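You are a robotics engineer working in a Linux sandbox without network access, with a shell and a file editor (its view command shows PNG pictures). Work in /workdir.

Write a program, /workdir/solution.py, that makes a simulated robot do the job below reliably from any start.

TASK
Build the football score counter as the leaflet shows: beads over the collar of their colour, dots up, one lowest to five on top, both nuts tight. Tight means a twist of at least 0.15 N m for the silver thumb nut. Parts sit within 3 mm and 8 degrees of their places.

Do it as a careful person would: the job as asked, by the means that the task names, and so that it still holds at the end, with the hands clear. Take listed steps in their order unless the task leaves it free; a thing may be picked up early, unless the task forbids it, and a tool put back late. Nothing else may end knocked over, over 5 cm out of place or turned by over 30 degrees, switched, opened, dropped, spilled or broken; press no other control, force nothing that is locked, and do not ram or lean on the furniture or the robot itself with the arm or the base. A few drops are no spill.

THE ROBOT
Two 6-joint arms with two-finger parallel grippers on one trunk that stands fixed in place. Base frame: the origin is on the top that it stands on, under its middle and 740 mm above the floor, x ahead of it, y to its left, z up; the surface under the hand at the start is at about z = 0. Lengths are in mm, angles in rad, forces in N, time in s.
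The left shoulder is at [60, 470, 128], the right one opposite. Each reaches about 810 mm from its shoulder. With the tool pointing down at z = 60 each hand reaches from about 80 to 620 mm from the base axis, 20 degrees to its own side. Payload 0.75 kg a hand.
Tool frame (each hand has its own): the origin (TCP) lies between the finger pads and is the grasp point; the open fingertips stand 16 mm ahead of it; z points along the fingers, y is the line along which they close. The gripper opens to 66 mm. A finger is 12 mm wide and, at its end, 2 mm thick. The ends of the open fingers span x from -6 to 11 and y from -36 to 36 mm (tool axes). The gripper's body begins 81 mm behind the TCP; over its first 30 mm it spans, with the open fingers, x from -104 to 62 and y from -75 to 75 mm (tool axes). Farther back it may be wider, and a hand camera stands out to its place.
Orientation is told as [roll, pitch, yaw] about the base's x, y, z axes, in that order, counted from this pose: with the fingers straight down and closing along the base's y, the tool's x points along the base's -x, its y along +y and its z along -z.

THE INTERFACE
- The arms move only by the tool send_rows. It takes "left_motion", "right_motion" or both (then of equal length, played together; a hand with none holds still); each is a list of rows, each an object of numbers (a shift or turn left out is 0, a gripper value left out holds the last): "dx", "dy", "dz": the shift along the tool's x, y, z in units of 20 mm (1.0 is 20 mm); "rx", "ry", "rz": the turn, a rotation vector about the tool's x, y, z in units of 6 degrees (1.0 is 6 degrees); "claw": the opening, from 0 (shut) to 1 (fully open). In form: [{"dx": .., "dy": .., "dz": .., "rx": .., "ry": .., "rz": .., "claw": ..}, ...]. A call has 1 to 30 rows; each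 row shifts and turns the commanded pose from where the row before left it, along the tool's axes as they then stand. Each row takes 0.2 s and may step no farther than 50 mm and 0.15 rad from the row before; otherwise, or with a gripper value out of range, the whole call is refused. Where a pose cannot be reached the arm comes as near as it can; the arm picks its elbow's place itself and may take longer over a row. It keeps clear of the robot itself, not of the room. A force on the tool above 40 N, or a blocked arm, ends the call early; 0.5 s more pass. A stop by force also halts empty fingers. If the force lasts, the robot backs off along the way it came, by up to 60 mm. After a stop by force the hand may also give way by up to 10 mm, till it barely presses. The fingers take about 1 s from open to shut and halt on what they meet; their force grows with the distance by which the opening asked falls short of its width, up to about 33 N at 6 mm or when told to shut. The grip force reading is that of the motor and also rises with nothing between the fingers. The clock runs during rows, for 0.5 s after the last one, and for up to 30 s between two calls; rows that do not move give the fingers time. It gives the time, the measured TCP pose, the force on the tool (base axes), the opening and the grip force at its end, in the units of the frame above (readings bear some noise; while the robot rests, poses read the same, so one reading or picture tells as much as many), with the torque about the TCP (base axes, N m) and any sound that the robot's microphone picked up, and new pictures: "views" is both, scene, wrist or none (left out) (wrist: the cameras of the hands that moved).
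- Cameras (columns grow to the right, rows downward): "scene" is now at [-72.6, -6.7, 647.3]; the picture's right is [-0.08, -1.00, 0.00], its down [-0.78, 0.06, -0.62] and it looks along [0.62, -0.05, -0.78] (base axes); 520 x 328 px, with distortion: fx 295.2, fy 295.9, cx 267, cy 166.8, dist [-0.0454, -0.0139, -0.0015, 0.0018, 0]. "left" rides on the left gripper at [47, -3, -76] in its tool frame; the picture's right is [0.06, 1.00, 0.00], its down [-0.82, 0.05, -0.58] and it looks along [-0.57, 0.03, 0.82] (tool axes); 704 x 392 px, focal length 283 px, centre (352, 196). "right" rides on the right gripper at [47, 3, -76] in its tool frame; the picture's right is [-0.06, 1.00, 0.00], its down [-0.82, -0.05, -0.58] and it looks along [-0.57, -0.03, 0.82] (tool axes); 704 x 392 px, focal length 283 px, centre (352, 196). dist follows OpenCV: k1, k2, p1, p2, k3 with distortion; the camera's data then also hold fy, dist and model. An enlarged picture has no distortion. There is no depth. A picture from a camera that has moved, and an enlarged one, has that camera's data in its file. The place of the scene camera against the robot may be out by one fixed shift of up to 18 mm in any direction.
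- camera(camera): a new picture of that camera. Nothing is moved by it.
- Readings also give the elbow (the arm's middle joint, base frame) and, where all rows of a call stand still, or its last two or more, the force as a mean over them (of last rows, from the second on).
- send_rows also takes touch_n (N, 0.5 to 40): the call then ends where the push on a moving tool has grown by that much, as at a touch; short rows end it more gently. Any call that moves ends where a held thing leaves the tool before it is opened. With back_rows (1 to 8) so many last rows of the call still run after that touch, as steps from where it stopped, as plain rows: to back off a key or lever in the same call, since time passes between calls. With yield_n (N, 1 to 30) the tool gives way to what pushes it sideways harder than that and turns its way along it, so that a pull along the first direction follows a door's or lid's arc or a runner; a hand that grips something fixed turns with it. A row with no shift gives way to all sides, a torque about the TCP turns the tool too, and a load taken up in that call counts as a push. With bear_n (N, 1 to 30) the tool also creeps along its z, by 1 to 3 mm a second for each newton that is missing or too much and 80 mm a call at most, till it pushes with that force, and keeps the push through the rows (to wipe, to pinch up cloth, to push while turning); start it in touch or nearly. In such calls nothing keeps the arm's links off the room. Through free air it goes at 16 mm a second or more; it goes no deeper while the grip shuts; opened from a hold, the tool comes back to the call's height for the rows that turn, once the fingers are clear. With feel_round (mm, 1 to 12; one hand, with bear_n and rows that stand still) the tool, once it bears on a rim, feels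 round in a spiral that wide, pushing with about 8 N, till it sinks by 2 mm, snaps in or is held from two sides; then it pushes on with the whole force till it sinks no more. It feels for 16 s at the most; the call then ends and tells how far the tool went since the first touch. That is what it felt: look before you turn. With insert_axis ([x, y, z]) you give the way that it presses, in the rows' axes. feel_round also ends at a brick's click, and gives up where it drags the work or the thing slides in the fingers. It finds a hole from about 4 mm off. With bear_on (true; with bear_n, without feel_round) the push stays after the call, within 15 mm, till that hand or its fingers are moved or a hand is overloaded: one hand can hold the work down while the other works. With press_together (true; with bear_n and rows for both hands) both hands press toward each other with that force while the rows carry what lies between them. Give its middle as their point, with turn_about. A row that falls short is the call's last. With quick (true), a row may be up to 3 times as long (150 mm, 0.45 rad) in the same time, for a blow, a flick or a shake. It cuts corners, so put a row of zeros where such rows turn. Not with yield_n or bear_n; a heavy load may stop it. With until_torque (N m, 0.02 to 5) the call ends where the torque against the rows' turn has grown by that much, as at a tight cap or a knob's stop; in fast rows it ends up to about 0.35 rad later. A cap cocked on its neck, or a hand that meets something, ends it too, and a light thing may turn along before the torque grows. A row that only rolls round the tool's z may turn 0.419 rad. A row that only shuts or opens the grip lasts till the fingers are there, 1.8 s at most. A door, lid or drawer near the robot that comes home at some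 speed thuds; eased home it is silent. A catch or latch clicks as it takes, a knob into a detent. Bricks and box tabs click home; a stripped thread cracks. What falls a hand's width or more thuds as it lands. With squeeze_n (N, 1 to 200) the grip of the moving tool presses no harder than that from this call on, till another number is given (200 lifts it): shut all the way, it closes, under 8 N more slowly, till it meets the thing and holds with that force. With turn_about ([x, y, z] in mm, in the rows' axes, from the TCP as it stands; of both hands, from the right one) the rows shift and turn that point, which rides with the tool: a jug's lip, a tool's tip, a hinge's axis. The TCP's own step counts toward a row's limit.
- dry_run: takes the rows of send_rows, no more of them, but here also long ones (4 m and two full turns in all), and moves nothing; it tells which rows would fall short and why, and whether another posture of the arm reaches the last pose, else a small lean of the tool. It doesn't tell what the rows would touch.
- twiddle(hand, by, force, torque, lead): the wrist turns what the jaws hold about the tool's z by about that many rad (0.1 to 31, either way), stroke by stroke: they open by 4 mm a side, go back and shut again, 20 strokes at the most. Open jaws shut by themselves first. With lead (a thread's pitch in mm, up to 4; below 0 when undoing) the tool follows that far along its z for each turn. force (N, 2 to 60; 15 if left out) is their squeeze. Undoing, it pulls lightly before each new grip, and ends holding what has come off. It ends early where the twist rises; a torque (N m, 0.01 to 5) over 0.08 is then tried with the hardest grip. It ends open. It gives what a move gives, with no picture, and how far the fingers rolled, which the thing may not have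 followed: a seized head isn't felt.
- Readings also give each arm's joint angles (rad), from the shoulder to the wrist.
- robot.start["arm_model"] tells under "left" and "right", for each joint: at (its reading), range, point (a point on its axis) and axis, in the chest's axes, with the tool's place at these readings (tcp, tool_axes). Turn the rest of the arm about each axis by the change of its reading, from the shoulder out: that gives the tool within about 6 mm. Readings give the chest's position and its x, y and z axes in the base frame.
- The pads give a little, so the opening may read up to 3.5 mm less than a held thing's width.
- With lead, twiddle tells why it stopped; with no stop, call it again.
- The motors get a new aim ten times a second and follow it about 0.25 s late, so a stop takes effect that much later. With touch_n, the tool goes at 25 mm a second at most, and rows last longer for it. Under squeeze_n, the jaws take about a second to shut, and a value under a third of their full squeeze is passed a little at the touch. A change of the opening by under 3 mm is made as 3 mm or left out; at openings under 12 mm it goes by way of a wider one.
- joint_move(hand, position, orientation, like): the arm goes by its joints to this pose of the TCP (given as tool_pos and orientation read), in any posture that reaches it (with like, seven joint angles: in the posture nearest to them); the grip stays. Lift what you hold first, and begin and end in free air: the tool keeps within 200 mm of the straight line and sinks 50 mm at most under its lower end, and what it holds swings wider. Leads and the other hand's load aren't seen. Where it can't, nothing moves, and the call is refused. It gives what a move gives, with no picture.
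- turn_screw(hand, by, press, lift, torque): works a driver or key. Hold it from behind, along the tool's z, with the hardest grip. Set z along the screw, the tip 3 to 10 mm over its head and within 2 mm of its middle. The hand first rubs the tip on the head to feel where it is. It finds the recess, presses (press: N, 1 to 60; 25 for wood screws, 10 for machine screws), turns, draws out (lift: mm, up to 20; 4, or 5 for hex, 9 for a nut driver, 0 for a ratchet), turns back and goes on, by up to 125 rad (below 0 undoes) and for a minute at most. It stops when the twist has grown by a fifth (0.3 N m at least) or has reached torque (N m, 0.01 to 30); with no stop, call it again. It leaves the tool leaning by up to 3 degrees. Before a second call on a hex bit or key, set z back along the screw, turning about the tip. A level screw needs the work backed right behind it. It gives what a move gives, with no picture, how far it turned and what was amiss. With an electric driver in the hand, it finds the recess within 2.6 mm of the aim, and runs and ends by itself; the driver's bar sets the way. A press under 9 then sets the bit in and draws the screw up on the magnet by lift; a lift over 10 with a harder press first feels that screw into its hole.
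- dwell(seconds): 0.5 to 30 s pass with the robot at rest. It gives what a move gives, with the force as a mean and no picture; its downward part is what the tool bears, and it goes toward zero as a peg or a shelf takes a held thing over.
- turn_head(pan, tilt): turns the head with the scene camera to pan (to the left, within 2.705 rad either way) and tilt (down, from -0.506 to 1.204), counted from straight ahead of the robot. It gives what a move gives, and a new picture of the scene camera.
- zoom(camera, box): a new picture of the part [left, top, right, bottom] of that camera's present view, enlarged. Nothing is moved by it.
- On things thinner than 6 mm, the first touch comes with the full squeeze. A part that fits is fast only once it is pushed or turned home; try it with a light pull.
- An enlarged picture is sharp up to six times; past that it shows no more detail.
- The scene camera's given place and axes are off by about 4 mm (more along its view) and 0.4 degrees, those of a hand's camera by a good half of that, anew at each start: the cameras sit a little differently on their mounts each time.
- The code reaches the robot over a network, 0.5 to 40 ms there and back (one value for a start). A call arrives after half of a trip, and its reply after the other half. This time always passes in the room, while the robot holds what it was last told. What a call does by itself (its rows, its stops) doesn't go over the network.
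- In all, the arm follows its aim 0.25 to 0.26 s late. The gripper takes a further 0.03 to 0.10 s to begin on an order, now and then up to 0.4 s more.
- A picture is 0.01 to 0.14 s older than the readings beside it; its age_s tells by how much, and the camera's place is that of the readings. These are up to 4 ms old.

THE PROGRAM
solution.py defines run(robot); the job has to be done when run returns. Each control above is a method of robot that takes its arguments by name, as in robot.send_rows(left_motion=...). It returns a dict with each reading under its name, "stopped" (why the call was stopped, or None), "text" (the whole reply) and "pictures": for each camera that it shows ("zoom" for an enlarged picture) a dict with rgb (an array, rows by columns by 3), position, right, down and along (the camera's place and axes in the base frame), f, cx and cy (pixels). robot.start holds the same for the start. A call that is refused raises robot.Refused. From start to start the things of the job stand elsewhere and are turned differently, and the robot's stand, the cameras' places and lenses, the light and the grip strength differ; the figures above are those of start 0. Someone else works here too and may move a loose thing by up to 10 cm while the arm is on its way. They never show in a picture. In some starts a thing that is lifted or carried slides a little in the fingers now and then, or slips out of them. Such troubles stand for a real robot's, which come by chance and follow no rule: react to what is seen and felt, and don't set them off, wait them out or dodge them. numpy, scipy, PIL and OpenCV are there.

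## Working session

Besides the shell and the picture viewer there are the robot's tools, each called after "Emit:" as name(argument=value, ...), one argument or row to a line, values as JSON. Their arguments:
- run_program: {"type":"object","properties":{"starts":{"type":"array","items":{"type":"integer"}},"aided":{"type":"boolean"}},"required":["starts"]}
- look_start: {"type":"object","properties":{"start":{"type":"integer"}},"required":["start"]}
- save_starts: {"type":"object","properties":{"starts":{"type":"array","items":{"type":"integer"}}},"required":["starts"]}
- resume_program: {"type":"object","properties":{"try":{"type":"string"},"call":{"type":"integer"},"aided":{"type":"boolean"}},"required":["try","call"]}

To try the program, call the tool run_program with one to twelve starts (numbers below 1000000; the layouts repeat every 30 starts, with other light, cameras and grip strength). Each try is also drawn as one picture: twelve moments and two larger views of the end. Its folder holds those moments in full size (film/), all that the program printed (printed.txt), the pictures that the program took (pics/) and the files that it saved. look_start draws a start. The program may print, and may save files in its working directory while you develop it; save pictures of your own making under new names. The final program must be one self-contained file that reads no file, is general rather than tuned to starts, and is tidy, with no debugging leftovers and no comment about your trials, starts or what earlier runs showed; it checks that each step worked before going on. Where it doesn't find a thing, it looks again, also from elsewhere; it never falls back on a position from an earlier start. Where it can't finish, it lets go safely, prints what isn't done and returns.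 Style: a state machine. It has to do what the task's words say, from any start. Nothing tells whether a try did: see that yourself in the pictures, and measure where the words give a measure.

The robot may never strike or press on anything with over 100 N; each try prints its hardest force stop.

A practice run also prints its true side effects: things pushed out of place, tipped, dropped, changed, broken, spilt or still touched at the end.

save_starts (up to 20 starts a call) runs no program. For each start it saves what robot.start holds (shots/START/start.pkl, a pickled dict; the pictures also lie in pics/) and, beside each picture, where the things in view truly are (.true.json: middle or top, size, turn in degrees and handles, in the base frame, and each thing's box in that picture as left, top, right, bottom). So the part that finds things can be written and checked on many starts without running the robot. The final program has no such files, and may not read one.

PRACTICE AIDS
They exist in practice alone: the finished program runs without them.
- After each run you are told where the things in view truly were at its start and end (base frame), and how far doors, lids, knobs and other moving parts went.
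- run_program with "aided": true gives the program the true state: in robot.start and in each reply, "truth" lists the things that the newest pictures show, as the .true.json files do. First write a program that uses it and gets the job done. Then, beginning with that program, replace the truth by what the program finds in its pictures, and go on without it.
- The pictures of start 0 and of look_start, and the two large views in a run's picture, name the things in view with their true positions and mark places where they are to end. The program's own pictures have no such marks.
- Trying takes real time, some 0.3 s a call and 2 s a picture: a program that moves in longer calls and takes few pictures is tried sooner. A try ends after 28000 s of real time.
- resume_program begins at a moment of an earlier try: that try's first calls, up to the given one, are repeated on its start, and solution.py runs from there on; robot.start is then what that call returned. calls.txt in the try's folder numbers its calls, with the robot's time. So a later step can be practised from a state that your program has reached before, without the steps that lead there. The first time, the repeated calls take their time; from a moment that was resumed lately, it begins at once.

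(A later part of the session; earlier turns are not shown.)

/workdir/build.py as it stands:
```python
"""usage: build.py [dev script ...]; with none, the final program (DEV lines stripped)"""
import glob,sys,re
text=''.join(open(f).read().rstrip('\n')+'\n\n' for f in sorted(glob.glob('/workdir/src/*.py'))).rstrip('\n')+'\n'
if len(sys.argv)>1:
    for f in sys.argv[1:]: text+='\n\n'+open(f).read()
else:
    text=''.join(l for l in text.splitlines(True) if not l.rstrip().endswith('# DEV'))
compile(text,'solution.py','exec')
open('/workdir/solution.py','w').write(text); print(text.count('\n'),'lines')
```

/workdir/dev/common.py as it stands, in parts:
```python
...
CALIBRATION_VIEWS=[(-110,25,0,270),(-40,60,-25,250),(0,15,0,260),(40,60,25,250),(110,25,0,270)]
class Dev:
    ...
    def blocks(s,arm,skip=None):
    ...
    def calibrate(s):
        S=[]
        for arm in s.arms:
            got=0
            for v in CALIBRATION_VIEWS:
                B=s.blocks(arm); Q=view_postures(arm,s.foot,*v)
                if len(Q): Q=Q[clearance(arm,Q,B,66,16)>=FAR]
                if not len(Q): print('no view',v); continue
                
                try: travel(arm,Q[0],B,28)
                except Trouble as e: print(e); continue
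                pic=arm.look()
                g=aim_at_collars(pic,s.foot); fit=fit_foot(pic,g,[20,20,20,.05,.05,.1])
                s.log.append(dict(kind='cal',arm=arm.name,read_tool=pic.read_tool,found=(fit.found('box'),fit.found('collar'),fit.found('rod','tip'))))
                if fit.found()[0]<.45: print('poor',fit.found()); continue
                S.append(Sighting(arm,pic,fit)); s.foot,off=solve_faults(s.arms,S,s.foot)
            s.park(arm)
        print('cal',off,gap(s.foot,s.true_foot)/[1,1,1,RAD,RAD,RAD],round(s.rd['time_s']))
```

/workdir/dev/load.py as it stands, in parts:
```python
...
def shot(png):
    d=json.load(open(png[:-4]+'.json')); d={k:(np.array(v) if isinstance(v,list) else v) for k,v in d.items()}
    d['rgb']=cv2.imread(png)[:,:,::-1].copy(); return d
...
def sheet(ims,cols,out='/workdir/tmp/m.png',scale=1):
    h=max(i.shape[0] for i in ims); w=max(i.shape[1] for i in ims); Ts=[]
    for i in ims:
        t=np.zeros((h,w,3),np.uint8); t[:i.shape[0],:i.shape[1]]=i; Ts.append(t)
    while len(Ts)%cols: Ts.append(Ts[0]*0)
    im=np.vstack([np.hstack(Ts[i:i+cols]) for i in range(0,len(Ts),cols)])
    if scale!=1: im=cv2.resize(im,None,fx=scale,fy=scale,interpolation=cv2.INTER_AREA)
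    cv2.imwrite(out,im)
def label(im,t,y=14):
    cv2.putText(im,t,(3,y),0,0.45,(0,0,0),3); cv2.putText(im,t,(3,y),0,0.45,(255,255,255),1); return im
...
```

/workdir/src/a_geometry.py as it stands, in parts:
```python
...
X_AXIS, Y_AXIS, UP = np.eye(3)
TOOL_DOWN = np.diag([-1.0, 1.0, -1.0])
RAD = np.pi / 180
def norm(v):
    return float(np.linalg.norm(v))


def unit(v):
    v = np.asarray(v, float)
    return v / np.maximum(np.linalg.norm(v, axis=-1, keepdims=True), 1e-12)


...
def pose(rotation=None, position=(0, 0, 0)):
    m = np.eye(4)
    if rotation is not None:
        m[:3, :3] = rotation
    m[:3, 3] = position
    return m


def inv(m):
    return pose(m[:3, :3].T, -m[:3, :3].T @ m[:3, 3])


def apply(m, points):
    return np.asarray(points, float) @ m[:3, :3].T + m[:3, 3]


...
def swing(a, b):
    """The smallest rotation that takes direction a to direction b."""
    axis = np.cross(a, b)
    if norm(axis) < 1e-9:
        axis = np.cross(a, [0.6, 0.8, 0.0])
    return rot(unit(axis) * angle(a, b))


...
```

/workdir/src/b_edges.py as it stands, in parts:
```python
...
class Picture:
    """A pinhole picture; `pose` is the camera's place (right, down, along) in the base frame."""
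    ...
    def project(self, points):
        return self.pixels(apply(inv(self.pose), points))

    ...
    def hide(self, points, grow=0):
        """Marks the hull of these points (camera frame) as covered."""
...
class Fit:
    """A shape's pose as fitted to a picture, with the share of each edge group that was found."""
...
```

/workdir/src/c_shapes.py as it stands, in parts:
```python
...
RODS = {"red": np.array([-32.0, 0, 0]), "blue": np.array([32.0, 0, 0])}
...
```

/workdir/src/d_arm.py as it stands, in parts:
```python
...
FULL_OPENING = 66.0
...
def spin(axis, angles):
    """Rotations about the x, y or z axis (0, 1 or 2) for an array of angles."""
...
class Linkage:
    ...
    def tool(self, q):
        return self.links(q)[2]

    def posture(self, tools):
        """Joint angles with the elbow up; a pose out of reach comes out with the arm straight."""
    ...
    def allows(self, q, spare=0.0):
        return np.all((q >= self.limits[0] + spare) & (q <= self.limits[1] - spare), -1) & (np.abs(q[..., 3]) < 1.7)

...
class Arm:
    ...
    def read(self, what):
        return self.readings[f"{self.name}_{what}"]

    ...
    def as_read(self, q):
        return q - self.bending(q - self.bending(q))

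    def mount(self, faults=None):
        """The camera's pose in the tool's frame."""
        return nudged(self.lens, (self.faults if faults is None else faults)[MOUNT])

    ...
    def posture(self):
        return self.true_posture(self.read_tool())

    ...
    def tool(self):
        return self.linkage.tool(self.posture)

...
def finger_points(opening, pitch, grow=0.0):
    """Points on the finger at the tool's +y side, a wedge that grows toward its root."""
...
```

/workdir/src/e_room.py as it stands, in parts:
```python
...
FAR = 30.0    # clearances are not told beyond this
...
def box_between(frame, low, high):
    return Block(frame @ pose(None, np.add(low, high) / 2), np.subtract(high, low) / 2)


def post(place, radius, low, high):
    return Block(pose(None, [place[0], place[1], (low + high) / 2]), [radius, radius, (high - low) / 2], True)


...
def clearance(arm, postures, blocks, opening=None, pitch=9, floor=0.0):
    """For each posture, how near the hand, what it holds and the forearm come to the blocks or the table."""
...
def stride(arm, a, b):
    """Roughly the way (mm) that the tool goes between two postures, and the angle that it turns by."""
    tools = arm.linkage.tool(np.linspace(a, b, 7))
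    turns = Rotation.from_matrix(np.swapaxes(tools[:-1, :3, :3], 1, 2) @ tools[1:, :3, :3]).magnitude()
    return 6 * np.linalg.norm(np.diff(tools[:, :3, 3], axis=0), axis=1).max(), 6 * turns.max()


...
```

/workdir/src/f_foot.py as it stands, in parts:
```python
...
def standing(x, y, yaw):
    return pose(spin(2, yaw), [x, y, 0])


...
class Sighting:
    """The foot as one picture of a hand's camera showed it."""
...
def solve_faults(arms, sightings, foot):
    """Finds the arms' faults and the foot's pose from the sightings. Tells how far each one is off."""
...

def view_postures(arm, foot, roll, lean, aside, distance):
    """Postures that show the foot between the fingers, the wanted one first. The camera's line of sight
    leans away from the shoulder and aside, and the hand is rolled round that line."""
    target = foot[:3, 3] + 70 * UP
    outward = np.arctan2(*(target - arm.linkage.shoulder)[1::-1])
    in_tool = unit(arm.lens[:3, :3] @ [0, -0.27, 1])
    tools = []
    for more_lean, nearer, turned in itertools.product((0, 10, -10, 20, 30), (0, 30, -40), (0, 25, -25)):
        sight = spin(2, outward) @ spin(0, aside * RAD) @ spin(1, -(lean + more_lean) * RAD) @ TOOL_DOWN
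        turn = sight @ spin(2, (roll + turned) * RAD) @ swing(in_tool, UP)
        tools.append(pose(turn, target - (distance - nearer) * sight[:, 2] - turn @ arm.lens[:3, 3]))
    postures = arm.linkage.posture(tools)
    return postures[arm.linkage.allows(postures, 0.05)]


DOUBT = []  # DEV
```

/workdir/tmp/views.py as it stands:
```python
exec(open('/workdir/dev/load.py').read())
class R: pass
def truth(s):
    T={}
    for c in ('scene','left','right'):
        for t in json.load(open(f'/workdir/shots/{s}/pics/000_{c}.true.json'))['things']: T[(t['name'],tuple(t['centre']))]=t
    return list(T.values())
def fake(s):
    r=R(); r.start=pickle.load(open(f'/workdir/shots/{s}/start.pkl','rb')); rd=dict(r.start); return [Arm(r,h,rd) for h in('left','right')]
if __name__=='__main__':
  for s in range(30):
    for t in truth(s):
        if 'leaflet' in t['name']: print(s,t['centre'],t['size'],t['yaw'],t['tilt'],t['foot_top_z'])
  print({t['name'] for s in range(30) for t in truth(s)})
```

View /workdir/tmp/m.png

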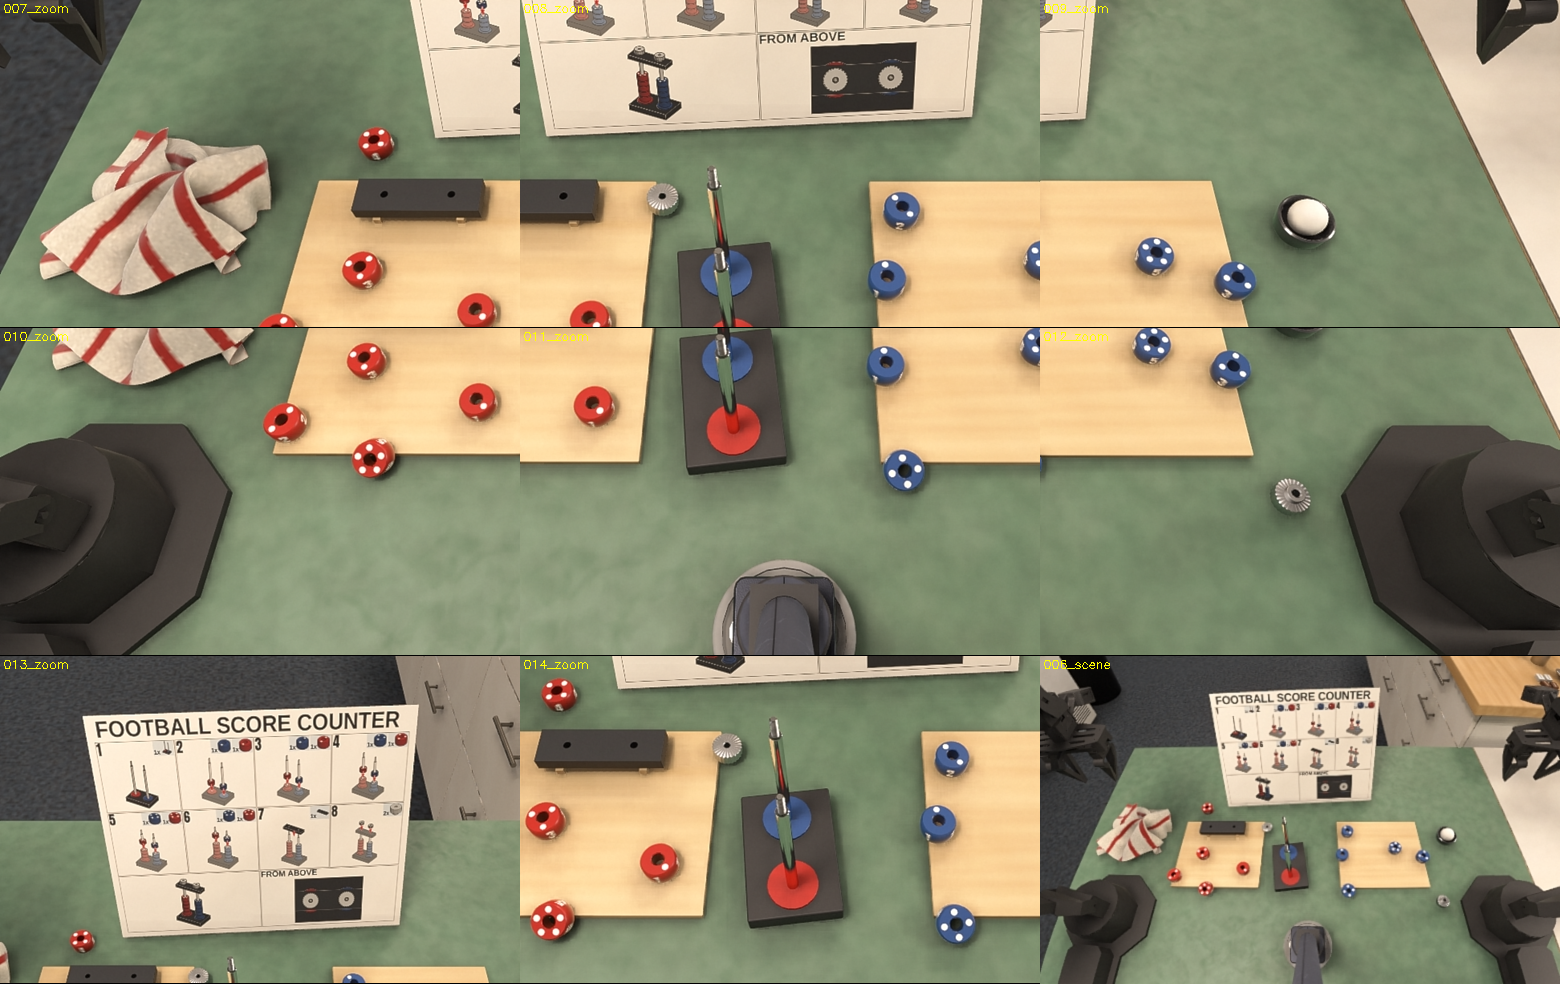

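```bash
cd /workdir && python - <<'E'
s=open('src/f_foot.py').read()
a=s.index('def view_postures('); b=s.index('DOUBT = []')
s=s[:a]+'''def view_postures(arm, target, blocks, distances, room=FAR):
    """Free postures that show a point between the fingers, from many sides."""
    outward = np.arctan2(*(target - arm.linkage.shoulder)[1::-1])
    in_tool = swing(unit(arm.lens[:3, :3] @ [0, -0.27, 1]), UP)
    tools = []
    for lean, aside, roll, distance in itertools.product((10, 25, 40, 60), (-40, -20, 0, 20, 40),
                                                         range(-120, 121, 30), distances):
        sight = spin(2, outward) @ spin(0, aside * RAD) @ spin(1, -lean * RAD) @ TOOL_DOWN
        turn = sight @ spin(2, roll * RAD) @ in_tool
        tools.append(pose(turn, target - distance * sight[:, 2] - turn @ arm.lens[:3, 3]))
    postures = arm.linkage.posture(tools)
    postures = postures[arm.linkage.allows(postures, 0.05) & (postures[:, 2] < 2.3) & (np.abs(postures[:, 5]) < 2)]
    return postures[clearance(arm, postures, blocks, FULL_OPENING, 16) >= room]


def varied(postures, count):
    """So many of the postures, as unlike as can be, in an order that is quick to go through."""
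    scaled = postures * [1, 1.5, 1.5, 1.5, 1.5, 0.8]
    picks = [np.argmin(postures[:, 5])]
    while len(picks) < min(count, len(postures)):
        picks.append(np.argmax(np.linalg.norm(scaled[:, None] - scaled[picks], axis=2).min(1)))
    order = min(itertools.permutations(picks), key=lambda p: np.abs(np.diff(postures[list(p)], axis=0)).max(1).sum())
    return postures[list(order)]


'''+s[b:]
open('src/f_foot.py','w').write(s)
s=open('dev/common.py').read()
a=s.index("            for v in CALIBRATION_VIEWS"); b=s.index("                try: travel")
s=s[:a]+"            B=s.blocks(arm)\n            for q in varied(view_postures(arm,s.foot[:3,3]+70*UP,B,(260,)),5):\n                Q=[q]\n"+s[b:]
open('dev/common.py','w').write(s)
E
cat > tmp/v2.py <<'E'
__name__='x'; exec(open('/workdir/tmp/views.py').read())
import time
def blocks_of(s,foot):
    return [box_between(foot,(-60,-41,0),(60,41,24))]+[post(apply(foot,r),5,0,187) for r in RODS.values()]+[post((0,0),60,0,700)]
for s in(0,5,18,19,23,25):
        t=[t for t in truth(s) if 'foot' in t['name']][0]; foot=standing(*t['centre'][:2],t['yaw']*RAD); arms=fake(s); S=[];T=0;N=[];t0=time.time()
        for arm in arms:
            last=None; V=view_postures(arm,foot[:3,3]+70*UP,blocks_of(s,foot),(260,)); N.append(len(V))
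            for q in varied(V,5):
                if last is not None: w,tn=stride(arm,last,q); T+=max(w/36,tn/.115)*.2+1
                last=q
                class P: pass
                P.read_tool=arm.linkage.tool(arm.as_read(q)); P.pose=arm.linkage.tool(q)@arm.mount()
                F=Fit(foot,np.diag(np.r_[[.2]*3,[.002]*3]**-2),None,None); S.append(Sighting(arm,P,F))
        solve_faults(arms,S,foot); print(s,N,round(T/2),DOUBT[0][:,12:15].ravel(),round(time.time()-t0,1))
E
python tmp/v2.py; python build.py dev/common.py dev/exp2.py
```

```text
0 [73, 72] 16 [0.31 0.37 0.41 0.31 0.37 0.47] 0.5
5 [57, 74] 16 [0.31 0.36 0.57 0.33 0.37 0.39] 0.5
18 [82, 82] 15 [0.31 0.36 0.51 0.32 0.37 0.44] 0.5
19 [52, 52] 14 [0.32 0.38 0.52 0.32 0.37 0.6 ] 0.5
23 [54, 56] 15 [0.32 0.39 0.48 0.31 0.36 0.6 ] 0.5
25 [71, 54] 16 [0.32 0.39 0.47 0.33 0.37 0.51] 0.7
1010 lines
```

Emit:
run_program(
  starts=[31,33,37,39,47,51,59,44],
  aided=true,
)

```text
start 31: the program ran to its end; ended at 99 s after 79 calls; force stops 0; side effects: none; picture: runs/021_start31/film.png
truly, at the start (base frame, mm): score counter foot middle [267.0, 67.0, 94.0], turned -89.0 degrees; red number one bead middle [186.0, 160.0, 14.0], turned 83.0 degrees; red number two bead middle [188.0, 338.0, 17.0], turned 94.0 degrees; red number three bead middle [286.0, 277.0, 17.0], turned -89.0 degrees; red number four bead middle [284.0, 347.0, 17.0], turned -89.0 degrees; red number five bead middle [192.0, 260.0, 17.0], turned -38.0 degrees; blue number one bead middle [219.0, -258.0, 14.0], turned 39.0 degrees; blue number two bead middle [360.0, -66.0, 17.0], turned 124.0 degrees; blue number three bead middle [337.0, -213.0, 17.0], turned 42.0 degrees; blue number four bead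 middle [192.0, -88.0, 17.0], turned -27.0 degrees; blue number five bead middle [210.0, -158.0, 17.0], turned 121.0 degrees; counter end bar middle [396.0, 273.0, 16.0], turned 127.0 degrees; silver thumb nut middle [305.0, 176.0, 18.0], turned -107.0 degrees; silver thumb nut middle [297.0, -14.0, 14.0], turned -3.0 degrees; blue bead board middle [280.0, -140.0, 4.0], turned -90.0 degrees; red bead board middle [281.0, 277.0, 8.0], turned -89.0 degrees
truly, at the end (base frame, mm): score counter foot middle [267.0, 67.0, 94.0], turned -89.0 degrees; red number one bead middle [186.0, 160.0, 14.0], turned 83.0 degrees; red number two bead middle [188.0, 338.0, 17.0], turned 94.0 degrees; red number three bead middle [286.0, 277.0, 17.0], turned -89.0 degrees; red number four bead middle [284.0, 347.0, 17.0], turned -89.0 degrees; red number five bead middle [192.0, 260.0, 17.0], turned -38.0 degrees; blue number one bead middle [219.0, -258.0, 14.0], turned 39.0 degrees; blue number two bead middle [360.0, -66.0, 17.0], turned 124.0 degrees; blue number three bead middle [337.0, -213.0, 17.0], turned 42.0 degrees; blue number four bead middle [192.0, -88.0, 17.0], turned -27.0 degrees; blue number five bead middle [210.0, -158.0, 17.0], turned 121.0 degrees; counter end bar middle [396.0, 273.0, 16.0], turned 127.0 degrees; silver thumb nut middle [305.0, 176.0, 18.0], turned -107.0 degrees; silver thumb nut middle [297.0, -14.0, 14.0], turned -3.0 degrees; red-striped towel middle [346.0, 521.0, 20.0], its own corners [[441.0, 598.0, 2.0], [374.0, 513.0, 1.0], [283.0, 443.0, 1.0], [299.0, 630.0, 1.0]], 24% lying open; table football ball middle [389.0, -364.0, 22.0], turned 60.0 degrees
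cal [1.1 1.2 1.5 1.  0.7 0.9 1.3 1.6 0.7 1. ] [ 1.6 -1.9  0.   0.   0.  -0.8] 64

start 33: the program ran to its end; ended at 104 s after 80 calls; force stops 0; side effects: none; picture: runs/021_start33/film.png
truly, at the start (base frame, mm): score counter foot middle [305.0, 89.0, 94.0], turned -88.0 degrees; red number one bead middle [186.0, 194.0, 17.0], turned 21.0 degrees; red number two bead middle [197.0, 376.0, 17.0], turned -166.0 degrees; red number three bead middle [307.0, 323.0, 17.0], turned -19.0 degrees; red number four bead middle [366.0, 198.0, 17.0], turned 51.0 degrees; red number five bead middle [206.0, 251.0, 17.0], turned -139.0 degrees; blue number one bead middle [177.0, -253.0, 17.0], turned -21.0 degrees; blue number two bead middle [301.0, -184.0, 17.0], turned 67.0 degrees; blue number three bead middle [212.0, -184.0, 17.0], turned 54.0 degrees; blue number four bead middle [316.0, -109.0, 17.0], turned -10.0 degrees; blue number five bead middle [361.0, -182.0, 17.0], turned 171.0 degrees; counter end bar middle [382.0, 297.0, 15.0], turned 90.0 degrees; silver thumb nut middle [435.0, 229.0, 10.0], turned 106.0 degrees; silver thumb nut middle [351.0, -59.0, 18.0], turned 115.0 degrees; score counter leaflet middle [564.0, -21.0, 133.0], turned -87.0 degrees; blue bead board middle [273.0, -155.0, 4.0], turned -95.0 degrees
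truly, at the end (base frame, mm): score counter foot middle [305.0, 89.0, 94.0], turned -88.0 degrees; red number one bead middle [186.0, 194.0, 17.0], turned 21.0 degrees; red number two bead middle [197.0, 376.0, 17.0], turned -166.0 degrees; red number three bead middle [307.0, 323.0, 17.0], turned -19.0 degrees; red number four bead middle [366.0, 198.0, 17.0], turned 51.0 degrees; red number five bead middle [206.0, 251.0, 17.0], turned -139.0 degrees; blue number one bead middle [177.0, -253.0, 17.0], turned -21.0 degrees; blue number two bead middle [301.0, -184.0, 17.0], turned 67.0 degrees; blue number three bead middle [212.0, -184.0, 17.0], turned 54.0 degrees; blue number four bead middle [316.0, -109.0, 17.0], turned -10.0 degrees; blue number five bead middle [361.0, -182.0, 17.0], turned 171.0 degrees; counter end bar middle [382.0, 297.0, 15.0], turned 90.0 degrees; silver thumb nut middle [435.0, 229.0, 10.0], turned 106.0 degrees; silver thumb nut middle [351.0, -59.0, 18.0], turned 115.0 degrees; table football ball middle [299.0, -347.0, 22.0], turned 92.0 degrees; small ball dish middle [299.0, -347.0, 10.0], turned -88.0 degrees
cal [0.4 0.4 0.4 0.7 0.6 1.  0.8 3.1 0.7 1. ] [ 1.  -0.8  0.   0.   0.   0.3] 71

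start 37: the program ran to its end; ended at 100 s after 78 calls; force stops 0; side effects: none; picture: runs/021_start37/film.png
truly, at the start (base frame, mm): score counter foot middle [265.0, -33.0, 94.0], turned 130.0 degrees; red number one bead middle [263.0, 139.0, 17.0], turned 167.0 degrees; red number two bead middle [264.0, 270.0, 17.0], turned 129.0 degrees; red number three bead middle [339.0, 101.0, 17.0], turned -42.0 degrees; red number four bead middle [341.0, 279.0, 17.0], turned 28.0 degrees; red number five bead middle [278.0, 212.0, 17.0], turned -33.0 degrees; blue number one bead middle [286.0, -273.0, 17.0], turned 0.0 degrees; blue number two bead middle [407.0, -329.0, 17.0], turned 69.0 degrees; blue number three bead middle [395.0, -139.0, 17.0], turned 169.0 degrees; blue number four bead middle [382.0, -245.0, 17.0], turned -154.0 degrees; blue number five bead middle [313.0, -200.0, 17.0], turned 22.0 degrees; counter end bar middle [437.0, 259.0, 14.0], turned 174.0 degrees; silver thumb nut middle [435.0, 169.0, 12.0], turned -18.0 degrees; silver thumb nut middle [293.0, -323.0, 18.0], turned 68.0 degrees; red bead board middle [330.0, 180.0, 8.0], turned -90.0 degrees; blue bead board middle [329.0, -246.0, 4.0], turned -85.0 degrees
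truly, at the end (base frame, mm): score counter foot middle [265.0, -33.0, 94.0], turned 130.0 degrees; red number one bead middle [263.0, 139.0, 17.0], turned 167.0 degrees; red number two bead middle [264.0, 270.0, 17.0], turned 129.0 degrees; red number three bead middle [339.0, 101.0, 17.0], turned -42.0 degrees; red number four bead middle [341.0, 279.0, 17.0], turned 28.0 degrees; red number five bead middle [278.0, 212.0, 17.0], turned -33.0 degrees; blue number one bead middle [286.0, -273.0, 17.0], turned 0.0 degrees; blue number two bead middle [407.0, -329.0, 17.0], turned 69.0 degrees; blue number three bead middle [395.0, -139.0, 17.0], turned 169.0 degrees; blue number four bead middle [382.0, -245.0, 17.0], turned -154.0 degrees; blue number five bead middle [313.0, -200.0, 17.0], turned 22.0 degrees; counter end bar middle [437.0, 259.0, 14.0], turned 174.0 degrees; silver thumb nut middle [435.0, 169.0, 12.0], turned -18.0 degrees; silver thumb nut middle [293.0, -323.0, 18.0], turned 68.0 degrees; red-striped towel middle [396.0, 421.0, 20.0], its own corners [[491.0, 498.0, 2.0], [424.0, 413.0, 1.0], [333.0, 343.0, 1.0], [349.0, 530.0, 1.0]], 24% lying open; table football ball middle [406.0, -422.0, 22.0], turned 107.0 degrees
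cal [0.8 0.9 3.9 1.5 1.3 0.9 1.2 0.7 1.  1.5] [-3.  -0.4  0.   0.   0.   0. ] 71

start 39: the program ran to its end; ended at 96 s after 77 calls; force stops 0; side effects: none; picture: runs/021_start39/film.png
truly, at the start (base frame, mm): score counter foot middle [346.0, -32.0, 94.0], turned 95.0 degrees; red number one bead middle [315.0, 84.0, 17.0], turned -50.0 degrees; red number two bead middle [232.0, 289.0, 14.0], turned 23.0 degrees; red number three bead middle [411.0, 257.0, 17.0], turned 65.0 degrees; red number four bead middle [377.0, 76.0, 17.0], turned 29.0 degrees; red number five bead middle [289.0, 183.0, 17.0], turned 141.0 degrees; blue number one bead middle [403.0, -236.0, 17.0], turned -85.0 degrees; blue number two bead middle [227.0, -203.0, 14.0], turned 135.0 degrees; blue number three bead middle [271.0, -132.0, 17.0], turned -164.0 degrees; blue number four bead middle [254.0, -334.0, 17.0], turned -10.0 degrees; blue number five bead middle [399.0, -178.0, 17.0], turned 149.0 degrees; counter end bar middle [462.0, 79.0, 7.0], turned 97.0 degrees; silver thumb nut middle [405.0, 192.0, 18.0], turned 102.0 degrees; silver thumb nut middle [419.0, -289.0, 18.0], turned -173.0 degrees; red bead board middle [330.0, 180.0, 8.0], turned -90.0 degrees; blue bead board middle [330.0, -240.0, 4.0], turned -90.0 degrees
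truly, at the end (base frame, mm): score counter foot middle [346.0, -32.0, 94.0], turned 95.0 degrees; red number one bead middle [315.0, 84.0, 17.0], turned -50.0 degrees; red number two bead middle [232.0, 289.0, 14.0], turned 23.0 degrees; red number three bead middle [411.0, 257.0, 17.0], turned 65.0 degrees; red number four bead middle [377.0, 76.0, 17.0], turned 29.0 degrees; red number five bead middle [289.0, 183.0, 17.0], turned 141.0 degrees; blue number one bead middle [403.0, -236.0, 17.0], turned -85.0 degrees; blue number two bead middle [227.0, -203.0, 14.0], turned 135.0 degrees; blue number three bead middle [271.0, -132.0, 17.0], turned -164.0 degrees; blue number four bead middle [254.0, -334.0, 17.0], turned -10.0 degrees; blue number five bead middle [399.0, -178.0, 17.0], turned 149.0 degrees; counter end bar middle [462.0, 79.0, 7.0], turned 97.0 degrees; silver thumb nut middle [405.0, 192.0, 18.0], turned 102.0 degrees; silver thumb nut middle [419.0, -289.0, 18.0], turned -173.0 degrees; table football ball middle [367.0, -449.0, 22.0], turned 60.0 degrees; small ball dish middle [367.0, -449.0, 10.0], turned -120.0 degrees
cal [1.3 1.1 1.4 1.  1.2 1.  1.2 0.8 0.7 0.7] [ 1.3 -1.8  0.   0.   0.  -0. ] 66

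start 47: the program ran to its end; ended at 98 s after 82 calls; force stops 0; side effects: none; picture: runs/021_start47/film.png
truly, at the start (base frame, mm): score counter foot middle [277.0, 67.0, 94.0], turned -171.0 degrees; red number one bead middle [175.0, 201.0, 14.0], turned -55.0 degrees; red number two bead middle [194.0, 362.0, 17.0], turned -57.0 degrees; red number three bead middle [390.0, 164.0, 9.0], turned 111.0 degrees; red number four bead middle [482.0, 309.0, 9.0], turned -134.0 degrees; red number five bead middle [177.0, 294.0, 14.0], turned -87.0 degrees; blue number one bead middle [196.0, -209.0, 17.0], turned -106.0 degrees; blue number two bead middle [373.0, -66.0, 17.0], turned -117.0 degrees; blue number three bead middle [382.0, -154.0, 15.0], turned 30.0 degrees; blue number four bead middle [272.0, -95.0, 17.0], turned -1.0 degrees; blue number five bead middle [293.0, -21.0, 14.0], turned -45.0 degrees; counter end bar middle [312.0, 282.0, 20.0], turned -52.0 degrees; silver thumb nut middle [329.0, 191.0, 18.0], turned 171.0 degrees; silver thumb nut middle [170.0, -64.0, 12.0], turned 105.0 degrees; blue bead board middle [280.0, -140.0, 4.0], turned -90.0 degrees; red bead board middle [280.0, 280.0, 8.0], turned -90.0 degrees
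truly, at the end (base frame, mm): score counter foot middle [277.0, 67.0, 94.0], turned -171.0 degrees; red number one bead middle [175.0, 201.0, 14.0], turned -55.0 degrees; red number two bead middle [194.0, 362.0, 17.0], turned -57.0 degrees; red number three bead middle [390.0, 164.0, 9.0], turned 111.0 degrees; red number four bead middle [482.0, 309.0, 9.0], turned -134.0 degrees; red number five bead middle [177.0, 294.0, 14.0], turned -87.0 degrees; blue number one bead middle [196.0, -209.0, 17.0], turned -106.0 degrees; blue number two bead middle [373.0, -66.0, 17.0], turned -117.0 degrees; blue number three bead middle [382.0, -154.0, 15.0], turned 30.0 degrees; blue number four bead middle [272.0, -95.0, 17.0], turned -1.0 degrees; blue number five bead middle [293.0, -21.0, 14.0], turned -45.0 degrees; counter end bar middle [312.0, 282.0, 20.0], turned -52.0 degrees; silver thumb nut middle [329.0, 191.0, 18.0], turned 171.0 degrees; silver thumb nut middle [170.0, -64.0, 12.0], turned 105.0 degrees; red-striped towel middle [346.0, 521.0, 20.0], its own corners [[441.0, 598.0, 2.0], [374.0, 513.0, 1.0], [283.0, 443.0, 1.0], [299.0, 630.0, 1.0]], 24% lying open; table football ball middle [305.0, -310.0, 22.0], turned 94.0 degrees
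cal [0.6 1.2 1.  1.4 0.4 1.  0.9 0.9 0.7 0.6] [-2.1 -0.7  0.   0.   0.  -0.5] 64

start 51: the program ran to its end; ended at 96 s after 78 calls; force stops 0; side effects: none; picture: runs/021_start51/film.png
truly, at the start (base frame, mm): score counter foot middle [350.0, -48.0, 94.0], turned -164.0 degrees; red number one bead middle [270.0, 110.0, 17.0], turned -90.0 degrees; red number two bead middle [270.0, 250.0, 17.0], turned -90.0 degrees; red number three bead middle [365.0, 159.0, 17.0], turned -133.0 degrees; red number four bead middle [479.0, 67.0, 9.0], turned -147.0 degrees; red number five bead middle [236.0, 182.0, 17.0], turned -115.0 degrees; blue number one bead middle [402.0, -270.0, 17.0], turned -156.0 degrees; blue number two bead middle [340.0, -267.0, 17.0], turned 83.0 degrees; blue number three bead middle [240.0, -145.0, 17.0], turned 118.0 degrees; blue number four bead middle [352.0, -336.0, 17.0], turned 69.0 degrees; blue number five bead middle [378.0, -147.0, 17.0], turned -44.0 degrees; counter end bar middle [444.0, 271.0, 15.0], turned 33.0 degrees; silver thumb nut middle [467.0, 168.0, 10.0], turned 16.0 degrees; silver thumb nut middle [425.0, -357.0, 12.0], turned -91.0 degrees; blue bead board middle [330.0, -240.0, 4.0], turned -90.0 degrees; red bead board middle [330.0, 180.0, 8.0], turned -90.0 degrees
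truly, at the end (base frame, mm): score counter foot middle [350.0, -48.0, 94.0], turned -164.0 degrees; red number one bead middle [270.0, 110.0, 17.0], turned -90.0 degrees; red number two bead middle [270.0, 250.0, 17.0], turned -90.0 degrees; red number three bead middle [365.0, 159.0, 17.0], turned -133.0 degrees; red number four bead middle [479.0, 67.0, 9.0], turned -147.0 degrees; red number five bead middle [236.0, 182.0, 17.0], turned -115.0 degrees; blue number one bead middle [402.0, -270.0, 17.0], turned -156.0 degrees; blue number two bead middle [340.0, -267.0, 17.0], turned 83.0 degrees; blue number three bead middle [240.0, -145.0, 17.0], turned 118.0 degrees; blue number four bead middle [352.0, -336.0, 17.0], turned 69.0 degrees; blue number five bead middle [378.0, -147.0, 17.0], turned -44.0 degrees; counter end bar middle [444.0, 271.0, 15.0], turned 33.0 degrees; silver thumb nut middle [467.0, 168.0, 10.0], turned 16.0 degrees; silver thumb nut middle [425.0, -357.0, 12.0], turned -91.0 degrees; table football ball middle [336.0, -438.0, 22.0], turned 125.0 degrees; small ball dish middle [336.0, -438.0, 10.0], turned -55.0 degrees
cal [0.6 0.7 2.1 0.4 0.9 0.7 0.7 1.  0.6 0.6] [-6.8 -0.4  0.   0.   0.   0.2] 66

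start 59: the program ran to its end; ended at 98 s after 77 calls; force stops 0; side effects: none; picture: runs/021_start59/film.png
truly, at the start (base frame, mm): score counter foot middle [310.0, 56.0, 94.0], turned -102.0 degrees; red number one bead middle [266.0, 161.0, 14.0], turned 6.0 degrees; red number two bead middle [220.0, 350.0, 17.0], turned -90.0 degrees; red number three bead middle [318.0, 220.0, 17.0], turned 87.0 degrees; red number four bead middle [414.0, 186.0, 9.0], turned 17.0 degrees; red number five bead middle [220.0, 280.0, 17.0], turned -90.0 degrees; blue number one bead middle [192.0, -225.0, 17.0], turned 151.0 degrees; blue number two bead middle [352.0, -76.0, 17.0], turned 26.0 degrees; blue number three bead middle [340.0, -154.0, 17.0], turned 90.0 degrees; blue number four bead middle [333.0, -248.0, 17.0], turned -169.0 degrees; blue number five bead middle [200.0, -23.0, 15.0], turned 178.0 degrees; counter end bar middle [405.0, 377.0, 12.0], turned 137.0 degrees; silver thumb nut middle [366.0, 297.0, 18.0], turned -152.0 degrees; silver thumb nut middle [197.0, -85.0, 18.0], turned 122.0 degrees; blue bead board middle [280.0, -140.0, 4.0], turned -90.0 degrees; red bead board middle [280.0, 280.0, 8.0], turned -90.0 degrees
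truly, at the end (base frame, mm): score counter foot middle [310.0, 56.0, 94.0], turned -102.0 degrees; red number one bead middle [266.0, 161.0, 14.0], turned 6.0 degrees; red number two bead middle [220.0, 350.0, 17.0], turned -90.0 degrees; red number three bead middle [318.0, 220.0, 17.0], turned 87.0 degrees; red number four bead middle [414.0, 186.0, 9.0], turned 17.0 degrees; red number five bead middle [220.0, 280.0, 17.0], turned -90.0 degrees; blue number one bead middle [192.0, -225.0, 17.0], turned 151.0 degrees; blue number two bead middle [352.0, -76.0, 17.0], turned 26.0 degrees; blue number three bead middle [340.0, -154.0, 17.0], turned 90.0 degrees; blue number four bead middle [333.0, -248.0, 17.0], turned -169.0 degrees; blue number five bead middle [200.0, -23.0, 15.0], turned 178.0 degrees; counter end bar middle [405.0, 377.0, 12.0], turned 137.0 degrees; silver thumb nut middle [366.0, 297.0, 18.0], turned -152.0 degrees; silver thumb nut middle [197.0, -85.0, 18.0], turned 122.0 degrees; table football ball middle [368.0, -364.0, 22.0], turned 84.0 degrees; red-striped towel middle [346.0, 521.0, 20.0], its own corners [[441.0, 598.0, 2.0], [374.0, 513.0, 1.0], [283.0, 443.0, 1.0], [299.0, 630.0, 1.0]], 24% lying open
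cal [0.8 1.  0.9 1.7 0.4 0.6 0.9 0.8 0.7 0.8] [ 2.1 -1.3  0.   0.   0.  -0.7] 64

start 44: the program ran to its end; ended at 93 s after 80 calls; force stops 0; side effects: none; picture: runs/021_start44/film.png
truly, at the start (base frame, mm): score counter foot middle [289.0, 76.0, 94.0], turned -34.0 degrees; red number one bead middle [222.0, 243.0, 17.0], turned -172.0 degrees; red number two bead middle [196.0, 388.0, 17.0], turned 14.0 degrees; red number three bead middle [406.0, 350.0, 9.0], turned 51.0 degrees; red number four bead middle [321.0, 357.0, 17.0], turned -62.0 degrees; red number five bead middle [194.0, 303.0, 17.0], turned -90.0 degrees; blue number one bead middle [302.0, -76.0, 17.0], turned -14.0 degrees; blue number two bead middle [360.0, -204.0, 17.0], turned -44.0 degrees; blue number three bead middle [198.0, -140.0, 17.0], turned -37.0 degrees; blue number four bead middle [235.0, -248.0, 17.0], turned -33.0 degrees; blue number five bead middle [380.0, -112.0, 17.0], turned -37.0 degrees; counter end bar middle [420.0, 168.0, 7.0], turned 98.0 degrees; silver thumb nut middle [298.0, 295.0, 18.0], turned 113.0 degrees; silver thumb nut middle [215.0, -194.0, 18.0], turned 56.0 degrees; blue bead board middle [293.0, -140.0, 4.0], turned -84.0 degrees; score counter leaflet middle [571.0, 47.0, 133.0], turned -91.0 degrees
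truly, at the end (base frame, mm): score counter foot middle [289.0, 76.0, 94.0], turned -34.0 degrees; red number one bead middle [222.0, 243.0, 17.0], turned -172.0 degrees; red number two bead middle [196.0, 388.0, 17.0], turned 14.0 degrees; red number three bead middle [406.0, 350.0, 9.0], turned 51.0 degrees; red number four bead middle [321.0, 357.0, 17.0], turned -62.0 degrees; red number five bead middle [194.0, 303.0, 17.0], turned -90.0 degrees; blue number one bead middle [302.0, -76.0, 17.0], turned -14.0 degrees; blue number two bead middle [360.0, -204.0, 17.0], turned -44.0 degrees; blue number three bead middle [198.0, -140.0, 17.0], turned -37.0 degrees; blue number four bead middle [235.0, -248.0, 17.0], turned -33.0 degrees; blue number five bead middle [380.0, -112.0, 17.0], turned -37.0 degrees; counter end bar middle [420.0, 168.0, 7.0], turned 98.0 degrees; silver thumb nut middle [298.0, 295.0, 18.0], turned 113.0 degrees; silver thumb nut middle [215.0, -194.0, 18.0], turned 56.0 degrees; table football ball middle [300.0, -384.0, 22.0], turned 110.0 degrees; small ball dish middle [300.0, -384.0, 10.0], turned -70.0 degrees
cal [0.8 1.2 1.2 1.3 0.8 0.8 1.  3.2 0.8 0.9] [ 9.   1.1  0.   0.   0.  -0.3] 63
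```

```bash
cd /workdir; cat > dev/data.py <<'E'
exec(open('/workdir/dev/load.py').read())
RUNS=sorted(glob.glob('/workdir/runs/02[01]_start*'))
def run_data(r):
    D=pickle.load(open(r+'/log.pkl','rb')); F=[f for f in sorted(glob.glob(r+'/pics/*.png')) if '/000_' not in f]
    D['scene']=F[0]; D['tiles']=F[1:7]; D['leaf']=F[7]; assert len(F)-8==len(D['log']),(len(F),len(D['log']))
    for e,f in zip(D['log'],F[8:]): e['file']=f
    return D
def close(e):
    p=Picture(shot(e['file'])); p.pose=e['pose']; p.tool=e['tool']
    for side in(-1,1): p.hide(apply(inv(p.pose)@p.tool,finger_points(66,80,2.)*[1,side,1]),p.f/140)
    return p
E
cat > tmp/n1.py <<'E'
exec(open('/workdir/dev/data.py').read())
ims=[]
for r in RUNS:
    D=run_data(r)
    for e in D['log']:
        if e['kind']=='close' and 'nut' in e['name']:
            p=close(e); c=p.project(D['T'][e['name']]['centre']).astype(int); l=np.clip(c[0]-150,0,404); t=np.clip(c[1]-150,0,92)
            ims.append(label(p.rgb[t:t+300,l:l+300,::-1].copy(),r[-7:]+' t%d'%D['T'][e['name']]['tilt']))
sheet(ims,5)
E
python tmp/n1.py
```

```text
(no output)
```

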